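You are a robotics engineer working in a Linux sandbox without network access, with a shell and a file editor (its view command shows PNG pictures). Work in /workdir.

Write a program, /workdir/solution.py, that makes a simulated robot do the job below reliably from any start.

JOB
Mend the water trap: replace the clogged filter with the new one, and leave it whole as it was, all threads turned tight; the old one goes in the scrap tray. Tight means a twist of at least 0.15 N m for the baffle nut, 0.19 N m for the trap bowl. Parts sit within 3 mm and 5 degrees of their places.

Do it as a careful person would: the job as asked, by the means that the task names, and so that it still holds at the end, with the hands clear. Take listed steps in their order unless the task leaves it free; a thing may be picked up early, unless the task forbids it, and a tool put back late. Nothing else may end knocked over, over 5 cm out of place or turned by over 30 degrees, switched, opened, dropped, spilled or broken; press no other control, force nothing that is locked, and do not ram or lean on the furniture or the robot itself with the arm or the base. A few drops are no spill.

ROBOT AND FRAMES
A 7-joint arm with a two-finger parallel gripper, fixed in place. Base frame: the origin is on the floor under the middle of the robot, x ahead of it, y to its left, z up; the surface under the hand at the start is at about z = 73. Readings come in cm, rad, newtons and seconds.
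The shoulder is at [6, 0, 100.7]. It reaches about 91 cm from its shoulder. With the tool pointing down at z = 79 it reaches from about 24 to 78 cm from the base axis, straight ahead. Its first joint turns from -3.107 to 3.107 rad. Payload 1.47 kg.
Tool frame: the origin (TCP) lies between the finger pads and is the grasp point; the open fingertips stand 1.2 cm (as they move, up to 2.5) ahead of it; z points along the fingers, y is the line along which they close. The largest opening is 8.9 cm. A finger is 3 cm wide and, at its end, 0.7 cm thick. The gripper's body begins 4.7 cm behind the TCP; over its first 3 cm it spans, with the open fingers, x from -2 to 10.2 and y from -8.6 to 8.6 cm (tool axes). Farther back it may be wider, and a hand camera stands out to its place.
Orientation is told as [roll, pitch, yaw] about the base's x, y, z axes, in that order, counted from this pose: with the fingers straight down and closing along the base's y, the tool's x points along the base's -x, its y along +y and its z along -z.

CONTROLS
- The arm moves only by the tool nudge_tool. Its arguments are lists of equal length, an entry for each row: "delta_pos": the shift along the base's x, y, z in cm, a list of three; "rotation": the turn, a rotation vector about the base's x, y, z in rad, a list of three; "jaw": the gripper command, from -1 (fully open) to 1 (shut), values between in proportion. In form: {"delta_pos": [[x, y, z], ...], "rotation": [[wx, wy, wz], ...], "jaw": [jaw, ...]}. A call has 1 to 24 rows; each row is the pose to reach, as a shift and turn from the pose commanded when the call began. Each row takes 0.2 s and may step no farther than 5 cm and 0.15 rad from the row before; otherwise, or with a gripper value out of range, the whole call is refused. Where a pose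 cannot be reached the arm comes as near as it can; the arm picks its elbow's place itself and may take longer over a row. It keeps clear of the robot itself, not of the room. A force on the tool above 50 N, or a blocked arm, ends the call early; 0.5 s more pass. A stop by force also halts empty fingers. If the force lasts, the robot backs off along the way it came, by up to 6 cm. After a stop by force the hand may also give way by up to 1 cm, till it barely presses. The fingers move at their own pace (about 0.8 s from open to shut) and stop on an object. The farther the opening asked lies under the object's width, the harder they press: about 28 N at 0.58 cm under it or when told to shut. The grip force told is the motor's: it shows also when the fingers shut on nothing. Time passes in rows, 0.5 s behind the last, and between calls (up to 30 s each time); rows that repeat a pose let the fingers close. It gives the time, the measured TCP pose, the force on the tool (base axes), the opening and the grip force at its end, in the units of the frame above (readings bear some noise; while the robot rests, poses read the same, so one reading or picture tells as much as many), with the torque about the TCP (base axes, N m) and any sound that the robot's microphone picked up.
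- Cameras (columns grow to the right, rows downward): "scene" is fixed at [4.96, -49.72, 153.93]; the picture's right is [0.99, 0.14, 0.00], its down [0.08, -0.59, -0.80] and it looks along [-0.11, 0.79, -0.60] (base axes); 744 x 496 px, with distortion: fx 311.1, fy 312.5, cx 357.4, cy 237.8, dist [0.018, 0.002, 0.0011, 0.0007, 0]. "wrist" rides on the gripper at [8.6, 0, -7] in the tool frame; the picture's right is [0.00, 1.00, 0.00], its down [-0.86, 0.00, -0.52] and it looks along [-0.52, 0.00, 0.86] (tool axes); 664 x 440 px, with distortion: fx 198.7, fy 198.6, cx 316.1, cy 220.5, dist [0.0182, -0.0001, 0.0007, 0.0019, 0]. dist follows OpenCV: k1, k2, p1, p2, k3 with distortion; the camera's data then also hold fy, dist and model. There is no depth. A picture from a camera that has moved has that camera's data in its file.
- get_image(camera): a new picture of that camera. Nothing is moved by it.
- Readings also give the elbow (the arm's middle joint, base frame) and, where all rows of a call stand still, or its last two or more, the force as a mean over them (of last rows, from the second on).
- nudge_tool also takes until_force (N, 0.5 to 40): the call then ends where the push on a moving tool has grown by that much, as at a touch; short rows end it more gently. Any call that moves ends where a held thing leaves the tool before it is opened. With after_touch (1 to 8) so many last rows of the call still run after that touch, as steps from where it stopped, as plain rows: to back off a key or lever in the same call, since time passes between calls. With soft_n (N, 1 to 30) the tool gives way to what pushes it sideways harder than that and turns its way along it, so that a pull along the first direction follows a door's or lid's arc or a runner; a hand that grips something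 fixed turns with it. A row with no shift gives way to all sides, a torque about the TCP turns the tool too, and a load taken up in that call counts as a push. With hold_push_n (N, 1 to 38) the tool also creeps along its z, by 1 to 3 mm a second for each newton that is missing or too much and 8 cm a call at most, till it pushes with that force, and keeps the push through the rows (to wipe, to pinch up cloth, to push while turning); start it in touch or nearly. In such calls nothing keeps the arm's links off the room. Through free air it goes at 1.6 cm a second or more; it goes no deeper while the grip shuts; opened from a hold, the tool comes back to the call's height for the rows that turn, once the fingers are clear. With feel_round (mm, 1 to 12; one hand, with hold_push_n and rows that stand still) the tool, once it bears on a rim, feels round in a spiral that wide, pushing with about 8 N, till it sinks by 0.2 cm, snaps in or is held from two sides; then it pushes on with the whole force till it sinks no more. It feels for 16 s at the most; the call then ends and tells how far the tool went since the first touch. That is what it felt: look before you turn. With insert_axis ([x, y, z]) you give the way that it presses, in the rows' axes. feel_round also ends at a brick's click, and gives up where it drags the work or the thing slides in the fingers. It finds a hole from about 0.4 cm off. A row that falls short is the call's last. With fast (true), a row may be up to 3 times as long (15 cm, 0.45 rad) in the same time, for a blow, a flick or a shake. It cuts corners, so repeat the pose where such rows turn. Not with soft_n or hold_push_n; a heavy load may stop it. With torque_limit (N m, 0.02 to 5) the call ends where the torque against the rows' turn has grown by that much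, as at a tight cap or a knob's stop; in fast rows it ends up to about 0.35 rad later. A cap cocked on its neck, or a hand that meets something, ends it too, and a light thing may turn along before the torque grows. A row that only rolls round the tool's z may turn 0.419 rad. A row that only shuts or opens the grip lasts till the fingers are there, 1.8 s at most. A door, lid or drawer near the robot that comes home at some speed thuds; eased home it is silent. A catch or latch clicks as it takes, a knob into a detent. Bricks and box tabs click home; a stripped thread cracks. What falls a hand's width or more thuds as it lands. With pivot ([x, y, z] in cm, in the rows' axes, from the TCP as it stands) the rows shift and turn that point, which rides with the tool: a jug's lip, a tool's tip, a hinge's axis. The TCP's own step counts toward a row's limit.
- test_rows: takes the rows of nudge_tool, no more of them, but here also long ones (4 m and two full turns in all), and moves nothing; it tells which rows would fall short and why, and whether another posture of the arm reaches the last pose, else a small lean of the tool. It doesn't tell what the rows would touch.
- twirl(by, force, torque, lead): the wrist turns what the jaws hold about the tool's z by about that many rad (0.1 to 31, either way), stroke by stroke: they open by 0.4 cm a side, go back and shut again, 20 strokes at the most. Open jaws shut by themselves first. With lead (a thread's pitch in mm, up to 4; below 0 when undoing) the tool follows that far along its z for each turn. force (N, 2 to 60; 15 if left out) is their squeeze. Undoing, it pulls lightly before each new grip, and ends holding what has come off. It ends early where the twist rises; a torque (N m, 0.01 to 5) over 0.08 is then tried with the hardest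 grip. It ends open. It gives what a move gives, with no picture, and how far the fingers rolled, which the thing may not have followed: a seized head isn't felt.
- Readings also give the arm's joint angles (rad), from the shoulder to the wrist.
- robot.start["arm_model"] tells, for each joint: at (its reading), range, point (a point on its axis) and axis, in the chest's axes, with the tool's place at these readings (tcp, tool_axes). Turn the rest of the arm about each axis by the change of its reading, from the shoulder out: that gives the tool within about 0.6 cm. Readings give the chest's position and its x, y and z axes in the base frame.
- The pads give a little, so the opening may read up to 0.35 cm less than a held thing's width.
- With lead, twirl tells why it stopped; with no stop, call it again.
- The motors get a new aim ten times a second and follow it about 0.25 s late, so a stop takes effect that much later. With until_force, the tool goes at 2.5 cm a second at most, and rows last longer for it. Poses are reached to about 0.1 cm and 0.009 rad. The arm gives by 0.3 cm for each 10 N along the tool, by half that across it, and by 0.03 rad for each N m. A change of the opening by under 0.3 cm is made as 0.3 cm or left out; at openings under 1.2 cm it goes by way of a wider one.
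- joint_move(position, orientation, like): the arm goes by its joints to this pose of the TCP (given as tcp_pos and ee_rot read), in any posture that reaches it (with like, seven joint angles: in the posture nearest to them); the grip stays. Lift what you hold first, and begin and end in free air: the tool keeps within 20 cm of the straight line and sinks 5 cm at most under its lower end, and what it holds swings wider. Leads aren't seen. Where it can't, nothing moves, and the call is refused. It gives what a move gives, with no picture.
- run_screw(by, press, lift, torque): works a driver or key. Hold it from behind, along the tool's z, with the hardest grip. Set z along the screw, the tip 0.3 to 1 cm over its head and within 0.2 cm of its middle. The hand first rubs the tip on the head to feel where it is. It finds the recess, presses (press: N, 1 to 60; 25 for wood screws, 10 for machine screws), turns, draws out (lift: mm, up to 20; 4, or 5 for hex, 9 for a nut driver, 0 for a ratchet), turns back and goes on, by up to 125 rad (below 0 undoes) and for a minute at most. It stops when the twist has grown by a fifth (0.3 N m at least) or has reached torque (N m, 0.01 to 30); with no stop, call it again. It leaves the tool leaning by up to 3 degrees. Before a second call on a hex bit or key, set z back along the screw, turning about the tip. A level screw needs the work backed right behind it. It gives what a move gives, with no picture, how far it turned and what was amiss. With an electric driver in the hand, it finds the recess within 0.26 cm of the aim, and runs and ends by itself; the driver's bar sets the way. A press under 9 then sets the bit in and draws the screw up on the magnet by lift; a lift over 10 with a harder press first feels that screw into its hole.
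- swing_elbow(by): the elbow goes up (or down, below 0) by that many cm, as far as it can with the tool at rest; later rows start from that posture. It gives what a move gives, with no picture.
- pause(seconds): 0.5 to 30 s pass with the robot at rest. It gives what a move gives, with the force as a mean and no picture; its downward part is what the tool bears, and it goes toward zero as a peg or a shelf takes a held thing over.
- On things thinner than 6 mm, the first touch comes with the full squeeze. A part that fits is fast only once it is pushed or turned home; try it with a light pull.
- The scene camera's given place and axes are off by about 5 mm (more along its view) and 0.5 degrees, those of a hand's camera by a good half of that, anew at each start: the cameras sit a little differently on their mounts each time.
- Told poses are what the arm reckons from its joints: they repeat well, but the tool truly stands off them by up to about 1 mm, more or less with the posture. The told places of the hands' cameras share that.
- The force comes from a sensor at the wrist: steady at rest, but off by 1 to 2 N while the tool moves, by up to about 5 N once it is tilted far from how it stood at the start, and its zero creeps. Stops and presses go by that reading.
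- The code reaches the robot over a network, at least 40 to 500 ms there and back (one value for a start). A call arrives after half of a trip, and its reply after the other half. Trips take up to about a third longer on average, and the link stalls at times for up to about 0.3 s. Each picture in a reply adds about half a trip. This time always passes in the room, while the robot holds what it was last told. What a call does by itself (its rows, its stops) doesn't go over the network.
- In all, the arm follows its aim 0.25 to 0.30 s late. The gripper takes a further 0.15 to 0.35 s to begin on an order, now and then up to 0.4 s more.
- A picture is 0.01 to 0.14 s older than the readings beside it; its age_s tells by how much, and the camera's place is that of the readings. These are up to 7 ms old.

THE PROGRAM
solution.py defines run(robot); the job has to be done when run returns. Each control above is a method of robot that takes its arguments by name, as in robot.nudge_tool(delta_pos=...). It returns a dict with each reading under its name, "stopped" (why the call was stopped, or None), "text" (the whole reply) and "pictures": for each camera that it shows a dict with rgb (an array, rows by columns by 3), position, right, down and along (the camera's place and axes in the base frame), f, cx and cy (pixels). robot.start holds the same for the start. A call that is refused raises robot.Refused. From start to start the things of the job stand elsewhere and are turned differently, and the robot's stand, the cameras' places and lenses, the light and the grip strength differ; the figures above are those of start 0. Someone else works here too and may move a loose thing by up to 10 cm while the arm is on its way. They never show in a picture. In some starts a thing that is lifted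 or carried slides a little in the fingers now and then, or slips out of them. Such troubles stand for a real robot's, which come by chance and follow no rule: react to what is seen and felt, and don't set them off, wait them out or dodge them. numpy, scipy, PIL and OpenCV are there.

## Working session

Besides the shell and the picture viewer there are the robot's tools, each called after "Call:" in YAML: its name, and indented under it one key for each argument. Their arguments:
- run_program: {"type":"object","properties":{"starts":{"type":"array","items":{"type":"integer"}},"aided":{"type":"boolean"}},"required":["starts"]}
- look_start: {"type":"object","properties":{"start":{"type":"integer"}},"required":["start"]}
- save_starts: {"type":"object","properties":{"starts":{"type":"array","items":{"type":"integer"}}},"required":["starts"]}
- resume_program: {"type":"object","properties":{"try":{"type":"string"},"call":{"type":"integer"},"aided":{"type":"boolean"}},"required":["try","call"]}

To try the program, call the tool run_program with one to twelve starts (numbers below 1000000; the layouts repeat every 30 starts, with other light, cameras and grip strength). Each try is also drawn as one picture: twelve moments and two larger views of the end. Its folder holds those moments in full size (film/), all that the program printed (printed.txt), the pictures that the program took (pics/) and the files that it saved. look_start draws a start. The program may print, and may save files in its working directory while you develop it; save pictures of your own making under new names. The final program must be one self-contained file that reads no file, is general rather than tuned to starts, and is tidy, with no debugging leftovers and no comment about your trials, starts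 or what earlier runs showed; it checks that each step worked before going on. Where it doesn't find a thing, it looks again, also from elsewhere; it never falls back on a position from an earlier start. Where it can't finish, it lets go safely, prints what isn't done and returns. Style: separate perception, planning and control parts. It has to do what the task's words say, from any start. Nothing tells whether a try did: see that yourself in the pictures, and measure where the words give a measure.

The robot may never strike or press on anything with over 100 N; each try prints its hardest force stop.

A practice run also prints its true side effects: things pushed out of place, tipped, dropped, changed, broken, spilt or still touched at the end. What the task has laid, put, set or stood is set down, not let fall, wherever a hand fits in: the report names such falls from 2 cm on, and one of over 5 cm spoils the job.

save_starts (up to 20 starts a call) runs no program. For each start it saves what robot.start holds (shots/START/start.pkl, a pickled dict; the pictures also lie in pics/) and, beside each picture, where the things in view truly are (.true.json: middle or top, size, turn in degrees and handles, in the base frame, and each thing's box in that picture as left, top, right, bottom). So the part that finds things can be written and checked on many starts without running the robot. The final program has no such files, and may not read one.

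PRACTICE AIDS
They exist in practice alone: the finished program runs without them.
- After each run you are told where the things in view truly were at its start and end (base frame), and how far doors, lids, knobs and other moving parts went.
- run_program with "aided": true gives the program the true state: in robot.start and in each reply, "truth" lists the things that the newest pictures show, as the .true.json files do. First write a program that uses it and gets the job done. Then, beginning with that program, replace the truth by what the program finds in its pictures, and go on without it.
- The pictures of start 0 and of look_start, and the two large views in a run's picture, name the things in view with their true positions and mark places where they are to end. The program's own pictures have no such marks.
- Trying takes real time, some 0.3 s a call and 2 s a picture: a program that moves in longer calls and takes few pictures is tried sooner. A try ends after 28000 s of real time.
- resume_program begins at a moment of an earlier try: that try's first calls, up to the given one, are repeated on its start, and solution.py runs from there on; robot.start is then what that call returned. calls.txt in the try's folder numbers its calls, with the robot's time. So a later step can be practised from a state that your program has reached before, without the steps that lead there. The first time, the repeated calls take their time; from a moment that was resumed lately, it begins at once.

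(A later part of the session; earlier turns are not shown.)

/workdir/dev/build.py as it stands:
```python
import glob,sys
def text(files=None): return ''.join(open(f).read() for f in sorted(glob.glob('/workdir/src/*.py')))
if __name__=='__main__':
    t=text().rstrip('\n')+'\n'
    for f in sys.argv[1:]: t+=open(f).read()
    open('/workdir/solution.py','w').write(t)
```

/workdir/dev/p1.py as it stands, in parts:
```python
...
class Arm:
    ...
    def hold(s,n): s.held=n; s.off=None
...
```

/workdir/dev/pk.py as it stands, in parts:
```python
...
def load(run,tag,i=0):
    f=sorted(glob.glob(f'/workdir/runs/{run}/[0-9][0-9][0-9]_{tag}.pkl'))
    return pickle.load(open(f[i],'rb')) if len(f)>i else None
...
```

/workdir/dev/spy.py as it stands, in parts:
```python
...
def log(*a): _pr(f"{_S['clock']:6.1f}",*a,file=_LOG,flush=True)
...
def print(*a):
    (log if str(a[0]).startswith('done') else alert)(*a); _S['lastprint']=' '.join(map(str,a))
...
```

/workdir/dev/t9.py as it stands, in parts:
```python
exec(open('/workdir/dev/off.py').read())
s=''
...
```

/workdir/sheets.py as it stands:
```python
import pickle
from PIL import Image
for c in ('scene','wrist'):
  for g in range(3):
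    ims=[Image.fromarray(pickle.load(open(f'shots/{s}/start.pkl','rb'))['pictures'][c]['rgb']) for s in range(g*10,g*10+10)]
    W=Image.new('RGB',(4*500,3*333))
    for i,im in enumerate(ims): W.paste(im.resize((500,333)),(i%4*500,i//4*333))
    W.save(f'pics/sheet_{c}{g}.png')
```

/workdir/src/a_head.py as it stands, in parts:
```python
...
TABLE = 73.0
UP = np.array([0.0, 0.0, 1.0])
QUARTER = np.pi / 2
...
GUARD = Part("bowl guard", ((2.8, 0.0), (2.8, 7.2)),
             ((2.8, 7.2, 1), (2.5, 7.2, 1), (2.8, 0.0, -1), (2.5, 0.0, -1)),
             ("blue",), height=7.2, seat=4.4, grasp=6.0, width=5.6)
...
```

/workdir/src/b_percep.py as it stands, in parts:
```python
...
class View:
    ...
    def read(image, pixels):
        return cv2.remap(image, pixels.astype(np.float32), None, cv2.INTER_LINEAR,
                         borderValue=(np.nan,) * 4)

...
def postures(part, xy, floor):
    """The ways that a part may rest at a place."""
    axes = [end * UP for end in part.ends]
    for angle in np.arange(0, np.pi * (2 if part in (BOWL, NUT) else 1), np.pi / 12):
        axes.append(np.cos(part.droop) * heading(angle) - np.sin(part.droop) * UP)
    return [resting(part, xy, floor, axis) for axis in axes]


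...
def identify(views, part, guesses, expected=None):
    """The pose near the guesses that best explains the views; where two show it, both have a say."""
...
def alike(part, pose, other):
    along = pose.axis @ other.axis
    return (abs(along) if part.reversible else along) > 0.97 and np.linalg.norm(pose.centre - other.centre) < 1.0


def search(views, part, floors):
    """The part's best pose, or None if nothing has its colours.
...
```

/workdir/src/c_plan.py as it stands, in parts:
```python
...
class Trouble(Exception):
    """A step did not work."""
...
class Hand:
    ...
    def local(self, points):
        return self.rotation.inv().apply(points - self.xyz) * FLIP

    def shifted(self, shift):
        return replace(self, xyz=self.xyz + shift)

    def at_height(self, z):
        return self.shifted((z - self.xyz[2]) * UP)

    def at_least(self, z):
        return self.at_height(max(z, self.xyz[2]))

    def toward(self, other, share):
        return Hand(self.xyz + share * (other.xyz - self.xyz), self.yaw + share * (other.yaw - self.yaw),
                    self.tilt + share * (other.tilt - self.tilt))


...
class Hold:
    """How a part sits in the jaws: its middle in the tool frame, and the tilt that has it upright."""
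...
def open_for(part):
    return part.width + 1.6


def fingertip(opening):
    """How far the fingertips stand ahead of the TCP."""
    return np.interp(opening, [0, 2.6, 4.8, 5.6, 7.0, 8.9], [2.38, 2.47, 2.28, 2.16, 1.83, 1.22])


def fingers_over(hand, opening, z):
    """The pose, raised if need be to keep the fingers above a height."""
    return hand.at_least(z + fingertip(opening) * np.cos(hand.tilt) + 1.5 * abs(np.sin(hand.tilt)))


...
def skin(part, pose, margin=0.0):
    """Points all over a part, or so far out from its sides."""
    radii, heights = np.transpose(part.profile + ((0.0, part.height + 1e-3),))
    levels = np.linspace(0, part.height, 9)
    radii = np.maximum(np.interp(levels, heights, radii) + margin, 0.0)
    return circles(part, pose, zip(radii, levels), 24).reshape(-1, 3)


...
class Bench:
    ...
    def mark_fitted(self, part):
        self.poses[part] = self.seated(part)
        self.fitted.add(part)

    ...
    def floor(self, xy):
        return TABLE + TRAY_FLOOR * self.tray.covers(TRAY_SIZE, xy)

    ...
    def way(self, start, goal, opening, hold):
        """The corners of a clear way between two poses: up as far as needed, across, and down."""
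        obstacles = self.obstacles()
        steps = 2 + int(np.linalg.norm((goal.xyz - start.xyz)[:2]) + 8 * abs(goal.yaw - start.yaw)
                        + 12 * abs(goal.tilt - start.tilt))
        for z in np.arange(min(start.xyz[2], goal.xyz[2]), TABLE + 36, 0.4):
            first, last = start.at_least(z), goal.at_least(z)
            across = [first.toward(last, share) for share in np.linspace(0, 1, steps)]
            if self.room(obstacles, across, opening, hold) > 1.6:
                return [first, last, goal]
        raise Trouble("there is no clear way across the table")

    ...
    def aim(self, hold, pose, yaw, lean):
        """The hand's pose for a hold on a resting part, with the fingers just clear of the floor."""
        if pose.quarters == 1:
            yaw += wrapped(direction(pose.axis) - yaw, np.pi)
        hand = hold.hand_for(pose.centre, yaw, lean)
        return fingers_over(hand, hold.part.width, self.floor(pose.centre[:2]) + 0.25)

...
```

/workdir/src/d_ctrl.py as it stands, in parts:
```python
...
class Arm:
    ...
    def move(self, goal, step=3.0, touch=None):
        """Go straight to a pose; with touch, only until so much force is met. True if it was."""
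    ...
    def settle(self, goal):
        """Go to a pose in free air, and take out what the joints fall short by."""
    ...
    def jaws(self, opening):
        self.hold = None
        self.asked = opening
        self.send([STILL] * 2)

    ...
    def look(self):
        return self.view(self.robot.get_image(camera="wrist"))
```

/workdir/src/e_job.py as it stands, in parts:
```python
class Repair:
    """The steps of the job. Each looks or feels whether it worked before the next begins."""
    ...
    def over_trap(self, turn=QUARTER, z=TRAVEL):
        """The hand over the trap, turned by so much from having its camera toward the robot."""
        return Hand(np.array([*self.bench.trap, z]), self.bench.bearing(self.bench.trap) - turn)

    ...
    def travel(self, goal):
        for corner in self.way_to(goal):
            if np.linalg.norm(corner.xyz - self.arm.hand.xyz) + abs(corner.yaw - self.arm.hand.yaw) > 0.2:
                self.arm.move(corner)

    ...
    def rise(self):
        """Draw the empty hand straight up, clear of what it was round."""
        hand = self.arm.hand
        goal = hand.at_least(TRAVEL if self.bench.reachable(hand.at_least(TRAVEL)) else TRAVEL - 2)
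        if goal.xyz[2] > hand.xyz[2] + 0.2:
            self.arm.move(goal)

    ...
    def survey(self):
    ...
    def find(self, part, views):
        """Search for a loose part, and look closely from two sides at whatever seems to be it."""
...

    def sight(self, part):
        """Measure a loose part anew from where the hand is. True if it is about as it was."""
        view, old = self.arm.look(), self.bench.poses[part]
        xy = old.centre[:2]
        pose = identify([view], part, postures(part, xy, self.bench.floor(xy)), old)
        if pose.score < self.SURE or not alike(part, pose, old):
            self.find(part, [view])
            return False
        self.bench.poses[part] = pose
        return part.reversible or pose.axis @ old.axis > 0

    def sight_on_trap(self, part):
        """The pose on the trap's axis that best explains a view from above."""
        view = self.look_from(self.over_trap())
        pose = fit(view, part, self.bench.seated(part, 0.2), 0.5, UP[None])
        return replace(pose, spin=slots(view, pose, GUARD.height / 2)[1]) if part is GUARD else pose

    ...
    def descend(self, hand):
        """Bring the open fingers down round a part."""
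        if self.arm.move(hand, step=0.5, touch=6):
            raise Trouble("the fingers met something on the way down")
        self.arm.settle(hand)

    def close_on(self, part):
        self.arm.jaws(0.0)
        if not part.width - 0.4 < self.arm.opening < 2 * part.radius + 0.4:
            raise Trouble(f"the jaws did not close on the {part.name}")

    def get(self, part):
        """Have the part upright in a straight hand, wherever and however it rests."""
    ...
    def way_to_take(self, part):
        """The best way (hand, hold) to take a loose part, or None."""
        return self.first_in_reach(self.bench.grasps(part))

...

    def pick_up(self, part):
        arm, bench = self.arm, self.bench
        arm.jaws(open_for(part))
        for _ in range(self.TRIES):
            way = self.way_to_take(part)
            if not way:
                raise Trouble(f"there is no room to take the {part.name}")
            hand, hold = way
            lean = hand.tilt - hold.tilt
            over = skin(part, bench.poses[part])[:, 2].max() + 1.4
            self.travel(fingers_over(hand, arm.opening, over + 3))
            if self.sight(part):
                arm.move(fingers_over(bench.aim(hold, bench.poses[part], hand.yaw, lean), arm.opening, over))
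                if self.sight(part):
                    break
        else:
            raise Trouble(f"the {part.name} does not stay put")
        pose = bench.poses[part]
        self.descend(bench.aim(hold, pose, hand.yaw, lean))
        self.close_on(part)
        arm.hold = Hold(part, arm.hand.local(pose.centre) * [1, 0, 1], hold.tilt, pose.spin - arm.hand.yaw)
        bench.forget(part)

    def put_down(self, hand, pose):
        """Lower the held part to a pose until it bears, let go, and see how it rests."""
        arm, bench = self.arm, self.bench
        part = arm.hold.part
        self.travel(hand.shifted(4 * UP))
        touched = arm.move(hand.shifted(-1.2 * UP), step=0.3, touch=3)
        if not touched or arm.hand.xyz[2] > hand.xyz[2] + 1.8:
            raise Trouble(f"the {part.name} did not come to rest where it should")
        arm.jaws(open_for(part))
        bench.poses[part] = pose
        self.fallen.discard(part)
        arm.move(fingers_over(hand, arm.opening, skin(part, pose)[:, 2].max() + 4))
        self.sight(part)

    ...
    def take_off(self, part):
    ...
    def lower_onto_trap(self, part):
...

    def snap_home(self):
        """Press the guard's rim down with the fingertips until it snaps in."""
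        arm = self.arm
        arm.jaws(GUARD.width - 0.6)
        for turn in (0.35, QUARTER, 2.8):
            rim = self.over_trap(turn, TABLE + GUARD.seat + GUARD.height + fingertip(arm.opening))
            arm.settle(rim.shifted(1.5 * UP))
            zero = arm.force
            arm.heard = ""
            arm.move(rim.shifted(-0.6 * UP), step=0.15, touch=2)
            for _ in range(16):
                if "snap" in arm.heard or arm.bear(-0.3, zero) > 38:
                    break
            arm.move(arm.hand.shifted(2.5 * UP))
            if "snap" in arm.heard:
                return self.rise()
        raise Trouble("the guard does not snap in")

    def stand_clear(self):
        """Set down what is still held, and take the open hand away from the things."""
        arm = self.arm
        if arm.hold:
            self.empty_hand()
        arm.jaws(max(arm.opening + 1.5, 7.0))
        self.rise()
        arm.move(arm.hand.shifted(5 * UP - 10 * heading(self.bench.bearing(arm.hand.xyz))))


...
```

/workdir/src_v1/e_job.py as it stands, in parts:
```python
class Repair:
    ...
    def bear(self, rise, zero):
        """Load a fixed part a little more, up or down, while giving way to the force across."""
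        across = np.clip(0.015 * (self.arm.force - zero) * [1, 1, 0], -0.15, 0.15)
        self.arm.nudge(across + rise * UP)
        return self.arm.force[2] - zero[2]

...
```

```bash
cd /workdir; cat > dev/ed.py <<'E'
def sub(p,a,b):
    p='/workdir/src/'+p; t=open(p).read(); assert t.count(a)==1,(p,a,t.count(a)); open(p,'w').write(t.replace(a,b))
def between(p,a,z,b):
    p='/workdir/src/'+p; t=open(p).read(); assert t.count(a)==1,(a,t.count(a)); i=t.index(a); j=t.index(z,i+len(a)); open(p,'w').write(t[:i]+b+t[j:])
E
python3 - <<'E'
import sys; sys.path.insert(0,'/workdir/dev')
from ed import *
between('e_job.py','    def sight(self, part):','    def sight_on_trap','''    def sight(self, part):
        """Measure a loose part anew, from elsewhere if need be. True if it is about as it was."""
        bench = self.bench
        view, old = self.arm.look(), bench.poses[part]
        xy = old.centre[:2]
        bench.poses[part] = pose = identify([view], part, postures(part, xy, bench.floor(xy)), old)
        if pose.score < self.SURE or not alike(part, pose, old):
            self.find(part, [view])
        return alike(part, bench.poses[part], old)

''')
between('e_job.py','    def pick_up(self, part):','    def put_down','''    def approach(self, hand, hold):
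        """Come down over a loose part by stages, measuring it at each.

        Gives the pose in which to take it, or None if it has moved.
        """
        part, lean = hold.part, hand.tilt - hold.tilt
        top = skin(part, self.bench.poses[part])[:, 2].max()
        for gap in (4.4, 1.4):
            self.travel(fingers_over(hand, self.arm.opening, top + gap))
            if not self.sight(part):
                return None
            hand = self.bench.aim(hold, self.bench.poses[part], hand.yaw, lean)
        self.travel(fingers_over(hand, self.arm.opening, top + gap))
        return hand

    def pick_up(self, part):
        arm, bench = self.arm, self.bench
        arm.jaws(open_for(part))
        for _ in range(self.TRIES):
            way = self.way_to_take(part)
            if not way:
                raise Trouble(f"there is no room to take the {part.name}")
            hand = self.approach(*way)
            if hand:
                break
        else:
            raise Trouble(f"the {part.name} does not stay put")
        self.descend(hand)
        self.close_on(part)
        pose = bench.poses.pop(part)
        arm.hold = Hold(part, arm.hand.local(pose.centre) * [1, 0, 1], way[1].tilt, pose.spin - arm.hand.yaw)

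''')
sub('c_plan.py','''        obstacles = self.obstacles()
        steps = 2 + int(np.linalg.norm((goal.xyz - start.xyz)[:2]) + 8 * abs(goal.yaw - start.yaw)
                        + 12 * abs(goal.tilt - start.tilt))
        for z in np.arange(min(start.xyz[2], goal.xyz[2]), TABLE + 36, 0.4):
            first, last = start.at_least(z), goal.at_least(z)
            across = [first.toward(last, share) for share in np.linspace(0, 1, steps)]
''','''        span = (np.linalg.norm((goal.xyz - start.xyz)[:2]) + 8 * abs(goal.yaw - start.yaw)
                + 12 * abs(goal.tilt - start.tilt))
        if span < 1:
            return [goal]
        obstacles = self.obstacles()
        for z in np.arange(min(start.xyz[2], goal.xyz[2]), TABLE + 36, 0.4):
            first, last = start.at_least(z), goal.at_least(z)
            across = [first.toward(last, share) for share in np.linspace(0, 1, 2 + int(span))]
''')
between('e_job.py','    def snap_home(self):','    def stand_clear','''    def snap_home(self):
        """Press the guard's rim down with the fingertips until it snaps in."""
        arm = self.arm
        for turn in (0.35, QUARTER, 2.8):
            arm.jaws(SNAP)
            rim = self.over_trap(turn, TABLE + GUARD.seat + GUARD.height + fingertip(arm.opening))
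            arm.settle(rim.shifted(1.5 * UP))
            zero = arm.force
            arm.heard = ""
            arm.move(rim.shifted(-0.6 * UP), step=0.15, touch=2)
            for _ in range(16):
                slid_off = arm.hand.xyz[2] < rim.xyz[2] - 0.8
                if "snap" in arm.heard or slid_off or arm.bear(-0.3, zero) > 40:
                    break
            arm.jaws(open_for(GUARD)) if slid_off else None
            arm.move(arm.hand.at_height(rim.xyz[2] + 2.5))
            if "snap" in arm.heard:
                return self.rise()
        raise Trouble("the guard does not snap in")

''')
E
cat > dev/e10.py <<'E'

SNAP=5.0
def _exp(robot):
    global SNAP
    r=Repair(robot); r.find=lambda *a:None; r.survey()
    ops=[5.0,4.85,4.7]; k=int(robot.start['pictures']['scene']['rgb'].sum())%3
    for i in range(6):
        SNAP=ops[(i+k)%3]
        try:
            r.take_off(GUARD); r.lower_onto_trap(GUARD); r.bench.mark_fitted(GUARD); r.arm.jaws(7.2); r.rise()
            log('OPEN',SNAP); r.snap_home()
        except Trouble as t: print('trouble',SNAP,t); r.arm.jaws(7.2); r.rise()
        log('ENDSNAP')
_run=_exp
def alert(*a): log('##',*a)
E
python3 dev/build.py dev/spy.py dev/e10.py
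```

```text
(no output)
```

Call:
run_program:
  starts: [117,107,115,73,66,114,103,69]
  aided: true

```text
start 117: the program ran to its end; ended at 509 s after 271 calls; force stops 0; side effects: none; picture: runs/023_start117/film.png
truly, at the start (base frame, cm): new filter middle [54.5, 18.1, 74.7], turned -36.0 degrees; baffle nut middle [64.0, 15.0, 83.3], turned -90.0 degrees; trap bowl middle [64.0, 15.0, 82.8], turned -90.0 degrees; bowl guard middle [64.0, 15.0, 81.0], turned -90.0 degrees; scrap tray top [46.7, 10.6, 73.4], turned 88.0 degrees; scrap tray middle [46.7, 10.6, 74.1], turned 88.0 degrees
truly, at the end (base frame, cm): new filter middle [54.5, 18.1, 74.7], turned -36.0 degrees; baffle nut middle [64.0, 15.0, 83.3], turned -90.0 degrees; trap bowl middle [64.0, 15.0, 82.8], turned -90.0 degrees; bowl guard middle [64.0, 15.0, 81.0], turned -89.0 degrees; scrap tray top [46.7, 10.6, 73.4], turned 88.0 degrees; scrap tray middle [46.7, 10.6, 74.1], turned 88.0 degrees; water trap leaflet middle [77.9, -15.7, 86.3], turned -80.0 degrees
END trouble 5.0 the bowl guard does not come 508.6 calls 271 cpu 6

start 107: the program ran to its end; ended at 511 s after 274 calls; force stops 0; side effects: none; picture: runs/023_start107/film.png
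truly, at the start (base frame, cm): new filter middle [55.0, 30.5, 74.7], turned 176.0 degrees; baffle nut middle [64.0, 30.0, 83.3], turned -90.0 degrees; trap bowl middle [64.0, 30.0, 82.8], turned -90.0 degrees; bowl guard middle [64.0, 30.0, 81.0], turned -90.0 degrees; clogged filter middle [64.0, 30.0, 80.9], turned -90.0 degrees; scrap tray top [45.2, 32.9, 73.4], turned -31.0 degrees
truly, at the end (base frame, cm): new filter middle [55.0, 30.5, 74.7], turned 176.0 degrees; baffle nut middle [64.0, 30.0, 83.3], turned -90.0 degrees; trap bowl middle [64.0, 30.0, 82.8], turned -89.0 degrees; bowl guard middle [64.0, 30.0, 81.0], turned -89.0 degrees; clogged filter middle [64.0, 30.0, 80.9], turned -90.0 degrees; scrap tray top [45.2, 32.9, 73.4], turned -31.0 degrees; scrap tray middle [45.2, 32.9, 74.1], turned -31.0 degrees; water trap leaflet middle [81.1, 8.3, 86.3], turned -97.0 degrees
END  510.7 calls 274 cpu 6

start 115: the program ran to its end; ended at 631 s after 330 calls; force stops 0; side effects: none; picture: runs/023_start115/film.png
truly, at the start (base frame, cm): new filter middle [71.6, 15.5, 74.7], turned 60.0 degrees; baffle nut middle [64.0, 20.0, 83.3], turned -90.0 degrees; trap bowl middle [64.0, 20.0, 82.8], turned -90.0 degrees; bowl guard middle [64.0, 20.0, 81.0], turned -90.0 degrees; clogged filter middle [64.0, 20.0, 80.9], turned -90.0 degrees; scrap tray top [47.1, 22.0, 73.4], turned -73.0 degrees
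truly, at the end (base frame, cm): new filter middle [71.6, 15.5, 74.7], turned 60.0 degrees; baffle nut middle [64.0, 20.0, 83.3], turned -90.0 degrees; trap bowl middle [64.0, 20.0, 82.8], turned -85.0 degrees; bowl guard middle [64.0, 20.0, 81.0], turned 153.0 degrees; scrap tray top [47.1, 22.0, 73.4], turned -73.0 degrees; scrap tray middle [47.1, 22.0, 74.1], turned -73.0 degrees; water trap leaflet middle [85.8, 8.5, 86.3], turned -93.0 degrees
END  630.6 calls 330 cpu 6

start 73: the program ran to its end; ended at 523 s after 327 calls; force stops 0; side effects: none; picture: runs/023_start73/film.png
truly, at the start (base frame, cm): new filter middle [80.2, 4.2, 74.7], turned -10.0 degrees; baffle nut middle [69.0, 5.0, 83.3], turned -90.0 degrees; trap bowl middle [69.0, 5.0, 82.8], turned -90.0 degrees; bowl guard middle [69.0, 5.0, 81.0], turned -90.0 degrees; scrap tray top [51.2, 5.0, 73.4], turned -90.0 degrees; scrap tray middle [51.2, 5.0, 74.1], turned -90.0 degrees
truly, at the end (base frame, cm): new filter middle [80.2, 4.2, 74.7], turned -10.0 degrees; baffle nut middle [69.0, 5.0, 83.3], turned -90.0 degrees; trap bowl middle [69.0, 5.0, 82.8], turned -90.0 degrees; bowl guard middle [69.0, 5.0, 81.0], turned -91.0 degrees; clogged filter middle [69.0, 5.0, 80.9], turned -90.0 degrees; scrap tray top [51.2, 5.0, 73.4], turned -90.0 degrees; scrap tray middle [51.2, 5.0, 74.1], turned -90.0 degrees; water trap leaflet middle [82.2, -23.0, 86.3], turned -108.0 degrees
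END  523.4 calls 327 cpu 8

start 66: the program ran to its end; ended at 481 s after 262 calls; force stops 0; side effects: none; picture: runs/023_start66/film.png
truly, at the start (base frame, cm): new filter middle [77.9, 9.5, 74.7], turned -60.0 degrees; baffle nut middle [69.0, 5.0, 83.3], turned -90.0 degrees; trap bowl middle [69.0, 5.0, 82.8], turned -90.0 degrees; bowl guard middle [69.0, 5.0, 81.0], turned -90.0 degrees; clogged filter middle [69.0, 5.0, 80.9], turned -90.0 degrees; scrap tray top [58.2, 6.9, 73.4], turned 95.0 degrees
truly, at the end (base frame, cm): new filter middle [77.9, 9.5, 74.7], turned -60.0 degrees; baffle nut middle [69.0, 5.0, 83.3], turned -90.0 degrees; trap bowl middle [69.0, 5.0, 82.8], turned -90.0 degrees; bowl guard middle [69.0, 5.0, 81.0], turned -150.0 degrees; scrap tray top [58.2, 6.9, 73.4], turned 95.0 degrees; scrap tray middle [58.2, 6.9, 74.1], turned 95.0 degrees; water trap leaflet middle [87.1, -21.3, 86.3], turned -97.0 degrees
END  480.9 calls 262 cpu 5

start 114: the program ran to its end; ended at 357 s after 219 calls; force stops 0; side effects: none; picture: runs/023_start114/film.png
truly, at the start (base frame, cm): new filter middle [58.6, 25.4, 74.7], turned -84.0 degrees; baffle nut middle [69.0, 30.0, 83.3], turned -90.0 degrees; trap bowl middle [69.0, 30.0, 82.8], turned -90.0 degrees; bowl guard middle [69.0, 30.0, 81.0], turned -90.0 degrees; clogged filter middle [69.0, 30.0, 80.9], turned -90.0 degrees; scrap tray top [49.6, 28.5, 73.4], turned -161.0 degrees
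truly, at the end (base frame, cm): new filter middle [58.6, 25.4, 74.7], turned -84.0 degrees; baffle nut middle [69.0, 30.0, 83.3], turned -90.0 degrees; trap bowl middle [69.0, 30.0, 82.8], turned -90.0 degrees; bowl guard middle [69.0, 30.0, 81.0], turned -90.0 degrees; clogged filter middle [69.0, 30.0, 80.9], turned -90.0 degrees; scrap tray top [49.6, 28.5, 73.4], turned -161.0 degrees; scrap tray middle [49.6, 28.5, 74.1], turned -161.0 degrees; water trap leaflet middle [81.5, -0.2, 86.3], turned -102.0 degrees
END trouble 4.7 the hand met something 357.4 calls 219 cpu 5

start 103: the program ran to its end; ended at 482 s after 255 calls; force stops 0; side effects: none; picture: runs/023_start103/film.png
truly, at the start (base frame, cm): new filter middle [80.2, 4.2, 74.7], turned -10.0 degrees; baffle nut middle [69.0, 5.0, 83.3], turned -90.0 degrees; trap bowl middle [69.0, 5.0, 82.8], turned -90.0 degrees; bowl guard middle [69.0, 5.0, 81.0], turned -90.0 degrees; scrap tray top [51.2, 5.0, 73.4], turned -90.0 degrees
truly, at the end (base frame, cm): new filter middle [80.2, 4.2, 74.7], turned -10.0 degrees; baffle nut middle [69.0, 5.0, 83.3], turned -90.0 degrees; trap bowl middle [69.0, 5.0, 82.8], turned -90.0 degrees; bowl guard middle [69.0, 5.0, 81.0], turned -89.0 degrees; scrap tray top [51.2, 5.0, 73.4], turned -90.0 degrees; scrap tray middle [51.2, 5.0, 74.1], turned -90.0 degrees; water trap leaflet middle [82.2, -23.0, 86.3], turned -108.0 degrees
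END  482.0 calls 255 cpu 5

start 69: the program ran to its end; ended at 531 s after 316 calls; force stops 0; side effects: none; picture: runs/023_start69/film.png
truly, at the start (base frame, cm): new filter middle [54.6, 33.4, 74.7], turned -152.0 degrees; baffle nut middle [64.0, 30.0, 83.3], turned -90.0 degrees; trap bowl middle [64.0, 30.0, 82.8], turned -90.0 degrees; bowl guard middle [64.0, 30.0, 81.0], turned -90.0 degrees; scrap tray top [46.2, 30.0, 73.4], turned -90.0 degrees; scrap tray middle [46.2, 30.0, 74.1], turned -90.0 degrees; water trap leaflet middle [83.1, 22.2, 86.3], turned -95.0 degrees
truly, at the end (base frame, cm): new filter middle [54.6, 33.4, 74.7], turned -152.0 degrees; baffle nut middle [64.0, 30.0, 83.3], turned -90.0 degrees; trap bowl middle [64.0, 30.0, 82.8], turned -90.0 degrees; bowl guard middle [64.0, 30.0, 81.0], turned -115.0 degrees; clogged filter middle [64.0, 30.0, 80.9], turned -90.0 degrees; scrap tray top [46.2, 30.0, 73.4], turned -90.0 degrees; water trap leaflet middle [83.1, 22.2, 86.3], turned -95.0 degrees; scrap tray middle [46.2, 30.0, 74.1], turned -90.0 degrees
END  531.2 calls 316 cpu 6
```

```bash
cd /workdir; cat > dev/snap2.py <<'E'
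import glob,re,sys
R=[]
for f in sorted(glob.glob(f'runs/{sys.argv[1]}*/log.txt')):
    t=open(f).read()
    for op,s in re.findall(r'OPEN (\S+)\n(.*?)ENDSNAP',t,re.S):
        rows=re.findall(r'nudge (\d+) .*?\[([-\d.]+), ([-\d.]+), ([-\d.]+)\] \[.*?\] F \[([-\d.]+), ([-\d.]+), ([-\d.]+)\] M \S+ o (\S+) (.*)',s)
        out=' '.join(f"{float(r[6]):.0f}/{float(r[7]):.1f}"+('*' if 'snap' in r[8] else '') for r in rows if float(r[6])>3 or 'snap' in r[8])
        R.append((op,f[9:-8],s.count('until_force'),out[:120],'TROUBLE' if 'trouble' in s else ''))
for r in sorted(R): print(*r)
E
python3 dev/snap2.py 023
```

```text
4.7 start103 1 4/4.7 8/4.8 10/5.8 12/4.6 6/4.6 11/4.6 15/4.6 18/4.6 21/4.6 25/4.7 29/4.7 31/4.6* 
4.7 start103 1 4/4.7 8/4.8 12/4.8 14/5.3 18/4.6 22/4.6 26/4.6 28/4.6 30/4.6* 
4.7 start107 1 6/4.8 5/4.8 8/4.8 12/5.1 15/4.8 18/4.8 22/4.8 24/4.8 28/4.8 32/4.8 34/5.0* 
4.7 start107 1 6/4.8 6/4.8 9/4.8 13/4.8 15/4.8 19/5.6 21/4.8 24/4.8 29/4.8 31/4.8 32/4.8* 
4.7 start114 1 3/4.7 6/4.8 5/4.8 7/4.8 10/4.8 13/5.2 16/4.8 18/4.8 22/4.8 26/4.8 29/4.8 31/5.4* 
4.7 start115 1 4/4.7 7/4.7 11/4.8 13/5.8 12/4.9 15/5.0 17/5.0 21/5.0 25/5.0 29/5.0 33/4.8* 
4.7 start115 2 4/4.7 8/4.8 9/5.8 16/4.6 20/4.6 23/4.7 24/4.3 27/5.6 32/5.0 32/5.2 38/5.2 41/5.2 17/4.9 17/4.4 4/4.7 6/4.8 8/5.0 6/4.7 5 
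4.7 start117 2 4/4.7 7/4.7 11/4.8 15/4.5 19/4.6 22/4.6 23/4.9 30/4.3 32/4.8 36/4.8 36/5.4 42/5.4 6/4.5 4/4.7 7/4.7 11/4.8 15/4.9 18/5.0 
4.7 start117 2 4/4.7 8/4.7 11/4.8 14/5.5 19/4.9 24/4.6 24/5.7 27/5.1 33/4.9 31/5.8 40/5.1 4/4.8 8/4.8 12/4.8 15/4.9 18/5.0 13/5.8* 
4.7 start66 1 4/4.7 8/4.7 12/4.8 14/5.2 17/4.7 22/4.7 26/4.7 28/5.6 30/5.8 34/6.3* 
4.7 start66 1 4/4.7 8/4.7 12/4.8 14/5.8 18/4.7 23/4.7 24/4.7 28/4.7 30/4.8 32/5.1* 
4.7 start69 3 4/4.7 6/4.8 8/5.8 13/5.7 16/5.0 22/4.5 26/4.6 27/4.2 29/5.8 34/6.6 34/5.2 40/5.4 44/5.2 20/5.6 20/4.7 4/4.8 8/4.8 10/4.8 
4.7 start69 3 5/4.8 9/4.8 12/4.8 6/5.0 10/5.0 13/5.0 16/5.0 19/5.0 22/5.0 26/5.0 29/5.0 32/5.0 36/5.0 4/4.7 7/4.8 12/4.7 15/4.7 17/5.0 
4.7 start73 1 4/4.7 5/4.8 9/4.8 11/5.3 16/4.8 20/4.8 23/4.8 26/4.8 30/4.8 33/4.9 33/5.2 35/4.7* 
4.7 start73 1 5/4.7 8/4.7 12/4.8 16/4.7 19/4.7 24/4.7 27/4.7 30/4.7 33/4.7* 
4.85 start103 1 4/4.9 8/4.9 9/5.4 14/4.8 18/5.0 20/4.8 25/4.7 28/4.7* 
4.85 start103 1 6/4.8 10/4.9 14/4.9 16/4.8 20/4.8 23/4.6 27/4.7* 
4.85 start107 1 3/4.8 7/4.8 10/4.9 13/4.9 16/5.6 22/4.8 25/4.8 26/5.1* 
4.85 start107 1 6/4.8 10/4.9 13/4.9 16/4.8 19/5.3 23/4.8 27/4.8 29/4.9* 
4.85 start114 1 4/4.9 7/4.9 9/5.4 12/4.8* 
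4.85 start115 1 4/4.9 7/5.0 13/4.8 17/4.8 21/4.8 24/4.8 27/4.8 31/4.8 35/4.8 38/4.8 40/4.8* 4/4.8 
4.85 start115 2 5/4.9 8/4.9 10/5.2 11/5.0 7/5.0 11/5.0 15/5.0 19/5.0 22/5.0 26/5.0 29/5.0 32/5.0 35/5.0 39/5.0 41/5.5 8/4.8 8/4.8 6/4.8  
4.85 start117 1 4/4.9 9/4.9 11/5.2 5/4.8 10/4.8 13/4.8 18/4.8 21/4.8 25/4.8 28/4.8 32/4.8 35/4.8* 
4.85 start117 1 5/4.9 9/4.9 11/5.7 16/5.0 20/5.0 23/5.0 26/5.0 4/4.8* 
4.85 start66 1 4/4.8 8/4.8 11/4.9 14/4.9 16/5.4 22/4.7 26/4.8 27/4.8 31/4.7* 
4.85 start66 2 4/4.8 8/4.8 12/4.9 15/4.9 19/4.7 23/4.7 27/4.7 30/4.7 33/4.7 37/4.7 40/4.7 8/4.7 8/4.7 3/4.9 6/4.9 9/4.9 15/4.8 19/4.8 2 
4.85 start69 1 4/4.8 8/4.8 11/4.9 14/4.9 16/5.2 21/4.8 22/4.8* 
4.85 start69 1 6/4.9 9/4.9 13/4.9 15/5.6 19/5.0 22/5.0 25/5.0 28/4.7* 
4.85 start73 1 4/4.9 9/4.7 12/4.7 15/4.7 19/4.7 23/4.7 26/4.7 30/4.7 33/4.7* 
4.85 start73 1 5/4.8 8/4.8 12/4.9 14/5.7 18/4.7 22/4.7 27/4.7 30/4.7* 
5.0 start103 1 4/5.0 7/5.0 11/4.8 4/4.8 7/5.0 10/5.1 14/5.0 19/4.8 21/4.8 25/4.9 25/4.9* 
5.0 start103 1 4/5.0 8/5.0 12/4.6 14/5.3 18/4.8 22/4.9 23/5.8 28/4.6* 
5.0 start107 1 4/5.0 7/5.0 11/5.1 14/5.1 18/4.8 22/4.8 25/4.8 26/5.0* 
5.0 start107 2 4/5.0 7/5.0 11/5.1 12/5.1 12/5.1 6/5.0 5/5.0 6/5.0 4/5.1 7/4.8 11/4.8 15/4.8 18/4.8 21/4.8 25/4.8 4/5.1 7/5.1 10/5.6 16/ 
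5.0 start114 1 4/5.0 7/5.0 10/5.1 11/5.6 15/4.8 17/5.1 21/4.8 25/4.8 26/6.2* 
5.0 start114 1 4/5.0 7/5.0 11/5.1 12/5.5 16/4.8 19/5.0 22/5.0 25/5.5* 
5.0 start115 1 5/5.0 8/5.1 10/5.8 12/4.8 6/5.0 9/5.0 13/5.1 17/4.9 21/4.9 23/4.9 27/4.9* 
5.0 start115 3 4/5.0 8/5.0 12/5.0 13/6.2 15/5.0 10/5.0 15/5.0 18/5.0 17/5.0 6/5.0 4/5.6 8/5.6 12/5.6 14/5.6 15/5.6 5/5.5 9/5.5 13/5.5 1 
5.0 start117 2 4/5.0 8/5.0 11/5.0 14/6.0 13/5.0 4/5.6 8/5.6 12/5.6 11/5.6 4/5.0 9/5.1 11/5.1 15/5.2 19/5.2 22/5.3 25/6.5* 
5.0 start66 1 4/5.0 8/5.0 11/4.7 15/4.8 18/4.8 22/4.8 25/4.8 26/5.1 30/4.7* 
5.0 start66 1 4/5.0 8/5.0 11/5.8 15/5.0 17/5.2 22/4.9 23/5.9 29/4.9 28/5.5 35/5.3 37/5.3* 
5.0 start69 1 4/5.0 8/5.0 10/5.4 12/5.9 6/5.0 8/5.0 12/5.1 17/4.8 21/4.8 24/4.8 28/4.8 31/4.8 34/4.8 37/4.8* 7/5.0 
5.0 start69 1 4/5.0 8/5.0 12/4.8 15/4.8 18/4.8 22/4.8 25/4.8 28/4.8* 
5.0 start73 1 4/5.0 8/5.0 11/5.1 15/4.7 17/5.1 21/4.9 26/4.9 27/4.7* 
5.0 start73 3 4/5.0 8/5.0 10/5.2 12/4.9 4/5.5 8/5.5 12/5.5 14/5.5 16/5.5 12/5.4 3/5.0 5/5.0 8/5.0 12/5.1 16/5.4 16/4.8 7/5.7 11/5.3 6/ 
```

```bash
cd /workdir; grep -n -i -A22 'def snap\|def press_home\|def seat' src_v1/*.py | head -60; grep -l -i 'snap' runs/*/log.txt runs/*/printed.txt | cut -d/ -f2 | cut -c1-3 | uniq -c; python3 - <<'E'
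import glob,pickle
for r in sorted(glob.glob('/workdir/runs/022_*')):
    o=[]
    for pat in ['refit.trapbowl-sight_on','refit.bowlguard-sight_on']:
        f=sorted(glob.glob(r+'/*'+pat+'*'))
        if f:
            d=pickle.load(open(f[-1],'rb')); o.append([t['yaw'] for t in d['truth'] if t['name']=='trap bowl' and 'centre' in t])
    print(r[-8:],o)
E
```

```text
src_v1/c_plan.py:113:    def seat(self, part):
src_v1/c_plan.py-114-        return np.array([*self.trap, TABLE + part.seat])
src_v1/c_plan.py-115-
src_v1/c_plan.py-116-    def bearing(self, xy):
src_v1/c_plan.py-117-        return np.arctan2(xy[1] - self.shoulder[1], xy[0] - self.shoulder[0])
src_v1/c_plan.py-118-
src_v1/c_plan.py-119-    def yaws(self, xy):
src_v1/c_plan.py-120-        """The turns of the hand that the last joint allows over a place."""
src_v1/c_plan.py-121-        return self.bearing(xy) - np.arange(0.3, 5.9, np.pi / 20)
src_v1/c_plan.py-122-
src_v1/c_plan.py-123-    def reachable(self, hand):
src_v1/c_plan.py-124-        flange = hand.world([0, 0, -24.7]) - self.shoulder
src_v1/c_plan.py-125-        along = unit(hand.world([0, 0, 1]) - hand.xyz)
src_v1/c_plan.py-126-        wrist = flange - 7.6 * unit(flange - (flange @ along) * along)
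src_v1/c_plan.py-127-        return np.linalg.norm(wrist) < 64.3 and np.linalg.norm((hand.xyz - self.shoulder)[:2]) > 22
src_v1/c_plan.py-128-
src_v1/c_plan.py-129-    def obstacles(self, but=None):
src_v1/c_plan.py-130-        """A search tree over points on everything that stands on the table, but one part."""
src_v1/c_plan.py-131-        ring = np.array([heading(angle) for angle in np.arange(0, 2 * np.pi, 0.1)])
src_v1/c_plan.py-132-        points = [[*self.trap, TABLE + height] + radius * ring for radius, height in TRAP_BODY]
src_v1/c_plan.py-133-        points += [part_points(part, pose) for part, pose in self.poses.items() if part is not but]
src_v1/c_plan.py-134-        if self.tray:
src_v1/c_plan.py-135-            rim = ring / np.abs(ring).max(1, keepdims=True) * TRAY_SIZE / 2
--
src_v1/e_job.py:431:    def snap_home(self):
src_v1/e_job.py-432-        """Press the guard's rim down with the fingertips until it snaps in."""
src_v1/e_job.py-433-        arm = self.arm
src_v1/e_job.py-434-        arm.jaws(GUARD.width - 0.5)
src_v1/e_job.py-435-        for turn in (np.pi / 2, 0.4, 2.8):
src_v1/e_job.py-436-            rim = self.over_trap(turn, TABLE + GUARD.seat + GUARD.height + fingertip(arm.opening))
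src_v1/e_job.py-437-            arm.settle(rim.shifted(1.5 * UP))
src_v1/e_job.py-438-            zero = arm.force
src_v1/e_job.py-439-            arm.heard = ""
src_v1/e_job.py-440-            arm.move(rim.shifted(-0.6 * UP), step=0.15, touch=2)
src_v1/e_job.py-441-            for _ in range(16):
src_v1/e_job.py-442-                if "snap" in arm.heard or self.bear(-0.3, zero) > 38:
src_v1/e_job.py-443-                    break
src_v1/e_job.py-444-            arm.move(arm.hand.shifted(2.5 * UP))
src_v1/e_job.py-445-            arm.settle(rim.shifted(1.5 * UP))
src_v1/e_job.py-446-            if "snap" in arm.heard:
src_v1/e_job.py-447-                return
src_v1/e_job.py-448-        raise Trouble("the guard does not snap in")
src_v1/e_job.py-449-
src_v1/e_job.py-450-    def stand_clear(self):
src_v1/e_job.py-451-        """Set down what is still held, and take the open hand away from the things."""
src_v1/e_job.py-452-        arm = self.arm
src_v1/e_job.py-453-        if arm.hold:
      6 014
      6 018
      5 020
      3 021
     11 022
      8 023
      1 010
      8 013
      1 022
start103 [[-78.0], [-78.0]]
start106 [[-86.0], [-86.0]]
start107 [[-76.0], [-76.0]]
start112 [[-80.0], [-80.0]]
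start113 [[-85.0], [-85.0]]
start114 [[-79.0], [-79.0]]
start115 [[-83.0], [-83.0]]
start116 [[-78.0], [-78.0]]
start117 [[-89.0], [-90.0]]
start118 [[50.0], [50.0]]
start119 []
start120 [[-83.0], [-83.0]]
```

```bash
cd /workdir; grep -n -B22 'does not come off' runs/023_start117/log.txt | cut -c1-170 | head -50; grep -n -B8 'met something' runs/023_start114/log.txt | cut -c1-200 | head -24
```

```text
141- 214.7      114 nudge 2  [64.04, 14.99, 83.47] [0.002, -1.311] F [-2.0, -0.94, 0.94] M 0.03 o 5.4 q7 -1.578  
142- 214.7 >> lift_off call 114
143- 216.0      115 nudge 24 {'until_force': 4} [64.04, 14.99, 83.47] [0.002, -1.309] F [-1.2, -0.7, 0.2] M 0.01 o 5.4 q7 -1.578 in row 2: the force on the tool changed b
144- 216.0   in hand bowl guard [-0.02 -0.04 -2.47] 0
145- 216.0 >>> work_loose call 115
146- 217.5      116 nudge 3  [64.04, 14.99, 83.47] [0.002, -1.311] F [-1.95, -1.55, -2.92] M 0.02 o 5.4 q7 -1.578  
147- 218.9      117 nudge 3  [64.04, 14.99, 83.47] [0.002, -1.311] F [-0.68, -1.61, -10.23] M 0.02 o 5.4 q7 -1.578  
148- 220.4      118 nudge 3  [64.04, 14.99, 83.48] [0.002, -1.309] F [-1.46, -0.51, -14.72] M 0.0 o 5.4 q7 -1.578  
149- 221.8      119 nudge 3  [64.23, 14.96, 84.8] [0.004, -1.307] F [-4.89, -0.73, -3.13] M 0.08 o 5.4 q7 -1.581  ['heard: pop']
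150- 223.3      120 nudge 3  [64.22, 14.96, 84.81] [0.002, -1.307] F [-3.74, -1.3, -4.24] M 0.1 o 5.4 q7 -1.58  
151- 224.7      121 nudge 3  [64.17, 14.99, 84.83] [-0.002, -1.309] F [-0.12, -0.51, -5.68] M 0.03 o 5.4 q7 -1.574  
152- 226.2      122 nudge 3  [64.16, 14.99, 84.85] [-0.002, -1.309] F [0.98, -0.85, -9.14] M 0.02 o 5.4 q7 -1.576  
153- 227.6      123 nudge 3  [64.14, 14.98, 84.87] [-0.001, -1.309] F [0.49, -0.13, -14.77] M 0.01 o 5.4 q7 -1.574  
154- 229.2      124 nudge 3  [64.14, 14.99, 84.92] [-0.003, -1.309] F [0.27, -0.66, -17.59] M 0.02 o 5.4 q7 -1.573  
155- 230.7      125 nudge 3  [64.13, 15.08, 85.73] [-0.002, -1.305] F [0.35, -1.05, -18.33] M 0.05 o 5.4 q7 -1.576  
156- 232.2      126 nudge 3  [64.17, 15.08, 85.87] [0.0, -1.307] F [-3.83, -1.11, -9.04] M 0.04 o 5.4 q7 -1.576  
157- 233.6      127 nudge 3  [64.16, 15.03, 85.97] [0.002, -1.309] F [-2.6, 0.02, -12.29] M 0.01 o 5.4 q7 -1.578  
158- 235.1      128 nudge 3  [64.16, 15.02, 86.02] [0.004, -1.309] F [-2.58, 0.27, -14.44] M 0.0 o 5.4 q7 -1.578  
159- 236.6      129 nudge 3  [64.19, 15.07, 87.15] [-0.002, -1.309] F [-6.18, -1.32, -2.33] M 0.02 o 5.4 q7 -1.574  
160- 238.0      130 nudge 3  [64.16, 15.05, 87.17] [0.0, -1.309] F [-4.38, -0.57, -5.62] M 0.02 o 5.4 q7 -1.576  
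161- 239.5      131 nudge 3  [64.12, 15.04, 87.27] [0.001, -1.309] F [-2.58, -0.15, -9.48] M 0.01 o 5.4 q7 -1.576  
162- 239.5    = work_loose False
163: 239.5 ## trouble 5.0 the bowl guard does not come off
79- 107.6      62 nudge 3  [69.04, 29.92, 83.47] [-0.003, -1.131] F [3.46, 1.3, -17.75] M 0.02 o 5.55 q7 -1.597  
80- 108.8      63 nudge 3  [69.04, 29.93, 83.48] [-0.003, -1.131] F [0.58, -0.17, -17.12] M 0.01 o 5.55 q7 -1.597  
81- 110.0      64 nudge 3  [69.05, 29.93, 83.48] [-0.004, -1.131] F [-1.77, -1.35, -16.81] M 0.0 o 5.55 q7 -1.595  
82- 111.2      65 nudge 3  [69.05, 29.93, 83.48] [-0.004, -1.131] F [-1.14, -0.81, -17.11] M -0.02 o 5.55 q7 -1.595  
83- 112.4      66 nudge 3  [69.01, 29.91, 83.49] [-0.004, -1.131] F [0.96, 0.38, -18.03] M -0.03 o 5.55 q7 -1.595  
84- 113.6      67 nudge 3  [69.01, 29.92, 83.49] [-0.003, -1.131] F [-1.67, -0.3, -17.31] M -0.03 o 5.55 q7 -1.593  
85- 114.8      68 nudge 3  [69.01, 29.92, 83.5] [-0.003, -1.131] F [-0.66, 0.75, -17.79] M -0.03 o 5.55 q7 -1.593  
86- 116.5      69 nudge 3  [69.01, 29.91, 83.51] [-0.003, -1.133] F [0.46, 1.55, -18.09] M -0.05 o 5.55 q7 -1.59 in row 3: the arm was blocked; the commanded pose is 
87: 116.5 ## trouble 4.85 the hand met something
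--
267- 344.6      210 nudge 3  [69.02, 30.0, 83.49] [0.005, -1.129] F [1.93, 1.45, -18.08] M -0.05 o 5.55 q7 -1.517  
268- 345.8      211 nudge 3  [69.02, 30.0, 83.5] [0.005, -1.129] F [-1.19, -0.82, -17.25] M -0.01 o 5.55 q7 -1.517  
269- 347.0      212 nudge 3  [69.03, 30.0, 83.5] [0.005, -1.129] F [0.98, 0.09, -18.02] M -0.04 o 5.55 q7 -1.517  
270- 348.2      213 nudge 3  [69.03, 30.0, 83.51] [0.005, -1.129] F [2.57, 0.76, -18.38] M -0.05 o 5.55 q7 -1.517  
271- 349.4      214 nudge 3  [69.03, 30.0, 83.51] [0.007, -1.131] F [-0.17, -0.19, -17.84] M -0.05 o 5.59 q7 -1.517  
272- 350.6      215 nudge 3  [69.03, 30.0, 83.52] [0.007, -1.131] F [0.8, 0.5, -18.11] M -0.07 o 5.59 q7 -1.517  
273- 351.8      216 nudge 3  [69.04, 30.0, 83.52] [0.007, -1.131] F [-1.97, -0.45, -17.47] M -0.07 o 5.59 q7 -1.517  
274- 353.5      217 nudge 3  [69.04, 30.0, 83.55] [0.007, -1.131] F [-0.48, 0.39, -17.41] M -0.03 o 5.59 q7 -1.517 in row 3: the arm was blocked; the commanded pose is 
275: 353.5 ## trouble 4.7 the hand met something
```

```bash
cd /workdir; cat > dev/pull.py <<'E'
import glob,re,sys
for f in sorted(glob.glob(f'runs/{sys.argv[1]}*/log.txt')):
    t=open(f).read(); out=[]
    tr=re.search(r'= trap \[(.*?)\]',t)
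    for s in t.split('take_off.bowlguard call')[1:]:
        if 'lift_off call' not in s: continue
        i=s.index('lift_off call'); pre=re.findall(r'F \[([-\d.]+), ([-\d.]+), ([-\d.]+)\] M (\S+) o (\S+)',s[:i])[-1]
        s=re.split(r'put_aside call|lower_onto|trouble',s[i:])[0]
        a=s.split('heard: pop'); F=lambda x:[float(z) for z in re.findall(r'F \[[-\d.]+, [-\d.]+, ([-\d.]+)\]',x)] or [0]
        out.append(f"({float(pre[0]):.0f},{float(pre[1]):.0f}){-min(F(a[0])):.0f}"+(f">{-min(F(a[1])):.0f}" if len(a)>1 else '!'))
    print(f[5:-8],tr and tr.group(1),*out)
E
python3 dev/pull.py 023; python3 dev/pull.py 02[012] | awk '{printf "%s %s %s %s | ", $1,$2,$3,$4; if(NR%3==0) print ""}'; echo; python3 sheets.py 2>/dev/null | head -0; python3 - <<'E'
import glob,json
import collections
c=collections.Counter()
for s in range(30):
    for f in glob.glob(f'/workdir/shots/{s}/**/*scene*.true.json',recursive=True)[:1]:
        d=json.load(open(f)); d=d if isinstance(d,list) else d.get('things',d)
        g=[t for t in d if t['name']=='bowl guard' and 'centre' in t]
        if g: c[tuple(g[0]['centre'][:2])]+=1
print(sorted(c.items()))
E
```

```text
023_start103 69.    4.92 (-0,0)14>12 (-0,0)19>3 (-2,-0)18>20 (0,0)18>1 (-0,-0)19>1 (0,-0)19>24
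023_start107 64.06 30.1  (-2,-1)19>3 (-2,-1)20>3 (-3,-1)20>2 (-2,-1)18>1 (-2,-1)19>1 (-0,-1)18>1
023_start114 69.04 29.96 (-3,-1)12>1 (-2,-1)18! (-0,-1)19>-0 (0,-1)20>4 (0,-0)20>1 (-2,-0)18!
023_start115 63.89 20.13 (1,-0)17>0 (2,0)20>0 (1,-0)19>1 (1,-0)19>1 (1,-0)19>1 (1,-0)19>0
023_start117 64.13 15.04 (-3,-0)15>3 (-3,-0)15>1 (-2,-1)15>18 (-1,-0)1! (-3,-0)19>1 (-3,-0)18>3
023_start66 69.04  4.97 (-0,0)15>1 (-3,-0)15>2 (-0,0)20>1 (-2,0)19>4 (-0,-0)20>1 (-2,-0)19>1
023_start69 64.01 30.01 (-0,0)16>1 (-0,-0)19>1 (-0,-0)18>1 (-0,-0)19>1 (-2,-1)18>2 (-1,-0)19>1
023_start73 69.1   4.94 (-0,1)16>10 (-2,0)19>21 (-2,-0)18>2 (-2,-0)19>2 (-2,-0)18>29 (-2,-1)18>2
020_start60 68.88 25.06 (0,0)21>0 | 020_start63 64.11 20.05 (-0,-0)15>1 | 020_start66 69.05 4.97 (-2,-0)14>18 | 
020_start67 69.03 20.17 (-3,-1)12>1 | 020_start72 69.14 20.04 (-3,-1)12>1 | 020_start73 69.09 4.96 (-2,-1)18>19 | 
020_start79 69.06 5.08 (-2,0)19>1 | 020_start82 64.03 15.11 (-2,-0)14>2 | 020_start85 64. 20.03 (0,-0)15>1 | 
020_start89 69.14 -4.91 (-2,0)14>1 | 021_start61 68.96 25.03 (0,0)18>3 | 021_start62 64.03 25.04 (-2,-1)14>1 | 
021_start64 63.94 25.2 (-0,-0)16>1 | 021_start65 69.1 25.16 (-2,-1)16>1 | 021_start68 63.98 24.97 (-0,-0)11>2 | 
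021_start69 64.01 30.01 (0,-0)14>1 | 021_start70 64.02 29.95 (-2,-1)14>1 | 021_start71 64.08 20.07 (-2,-1)14>1 | 
021_start74 68.98 5.06 (0,-0)14>10 | 021_start97 68.93 19.98 (2,1)16>1 | 022_start103 68.96 4.92 (-1,0)16>6 | 
022_start106 68.96 20.04 (0,0)14>23 | 022_start107 64.07 30.1 (-2,-0)18>1 | 022_start112 63.97 15.01 (-0,-0)17>1 | 
022_start113 69.1 19.98 (-3,-0)14>1 | 022_start114 69.05 29.96 (-2,-1)13>1 | 022_start115 63.92 20.11 (-0,0)19>0 | 
022_start116 63.93 25.05 (0,0)20>21 | 022_start117 64.14 15.04 (-2,-0)15>8 | 022_start118 69.09 25.04 (-3,-1)12>1 | 
022_start119 69.04 -4.92 (0,0)20>1 | 022_start120 69.01 25.13 (-0,-0)10>1 | 
[((64.0, 15.0), 2), ((64.0, 20.0), 4), ((64.0, 25.0), 5), ((64.0, 30.0), 3), ((69.0, -5.0), 1), ((69.0, 5.0), 4), ((69.0, 15.0), 1), ((69.0, 20.0), 4), ((69.0, 25.0), 4), ((69.0, 30.0), 2)]
```

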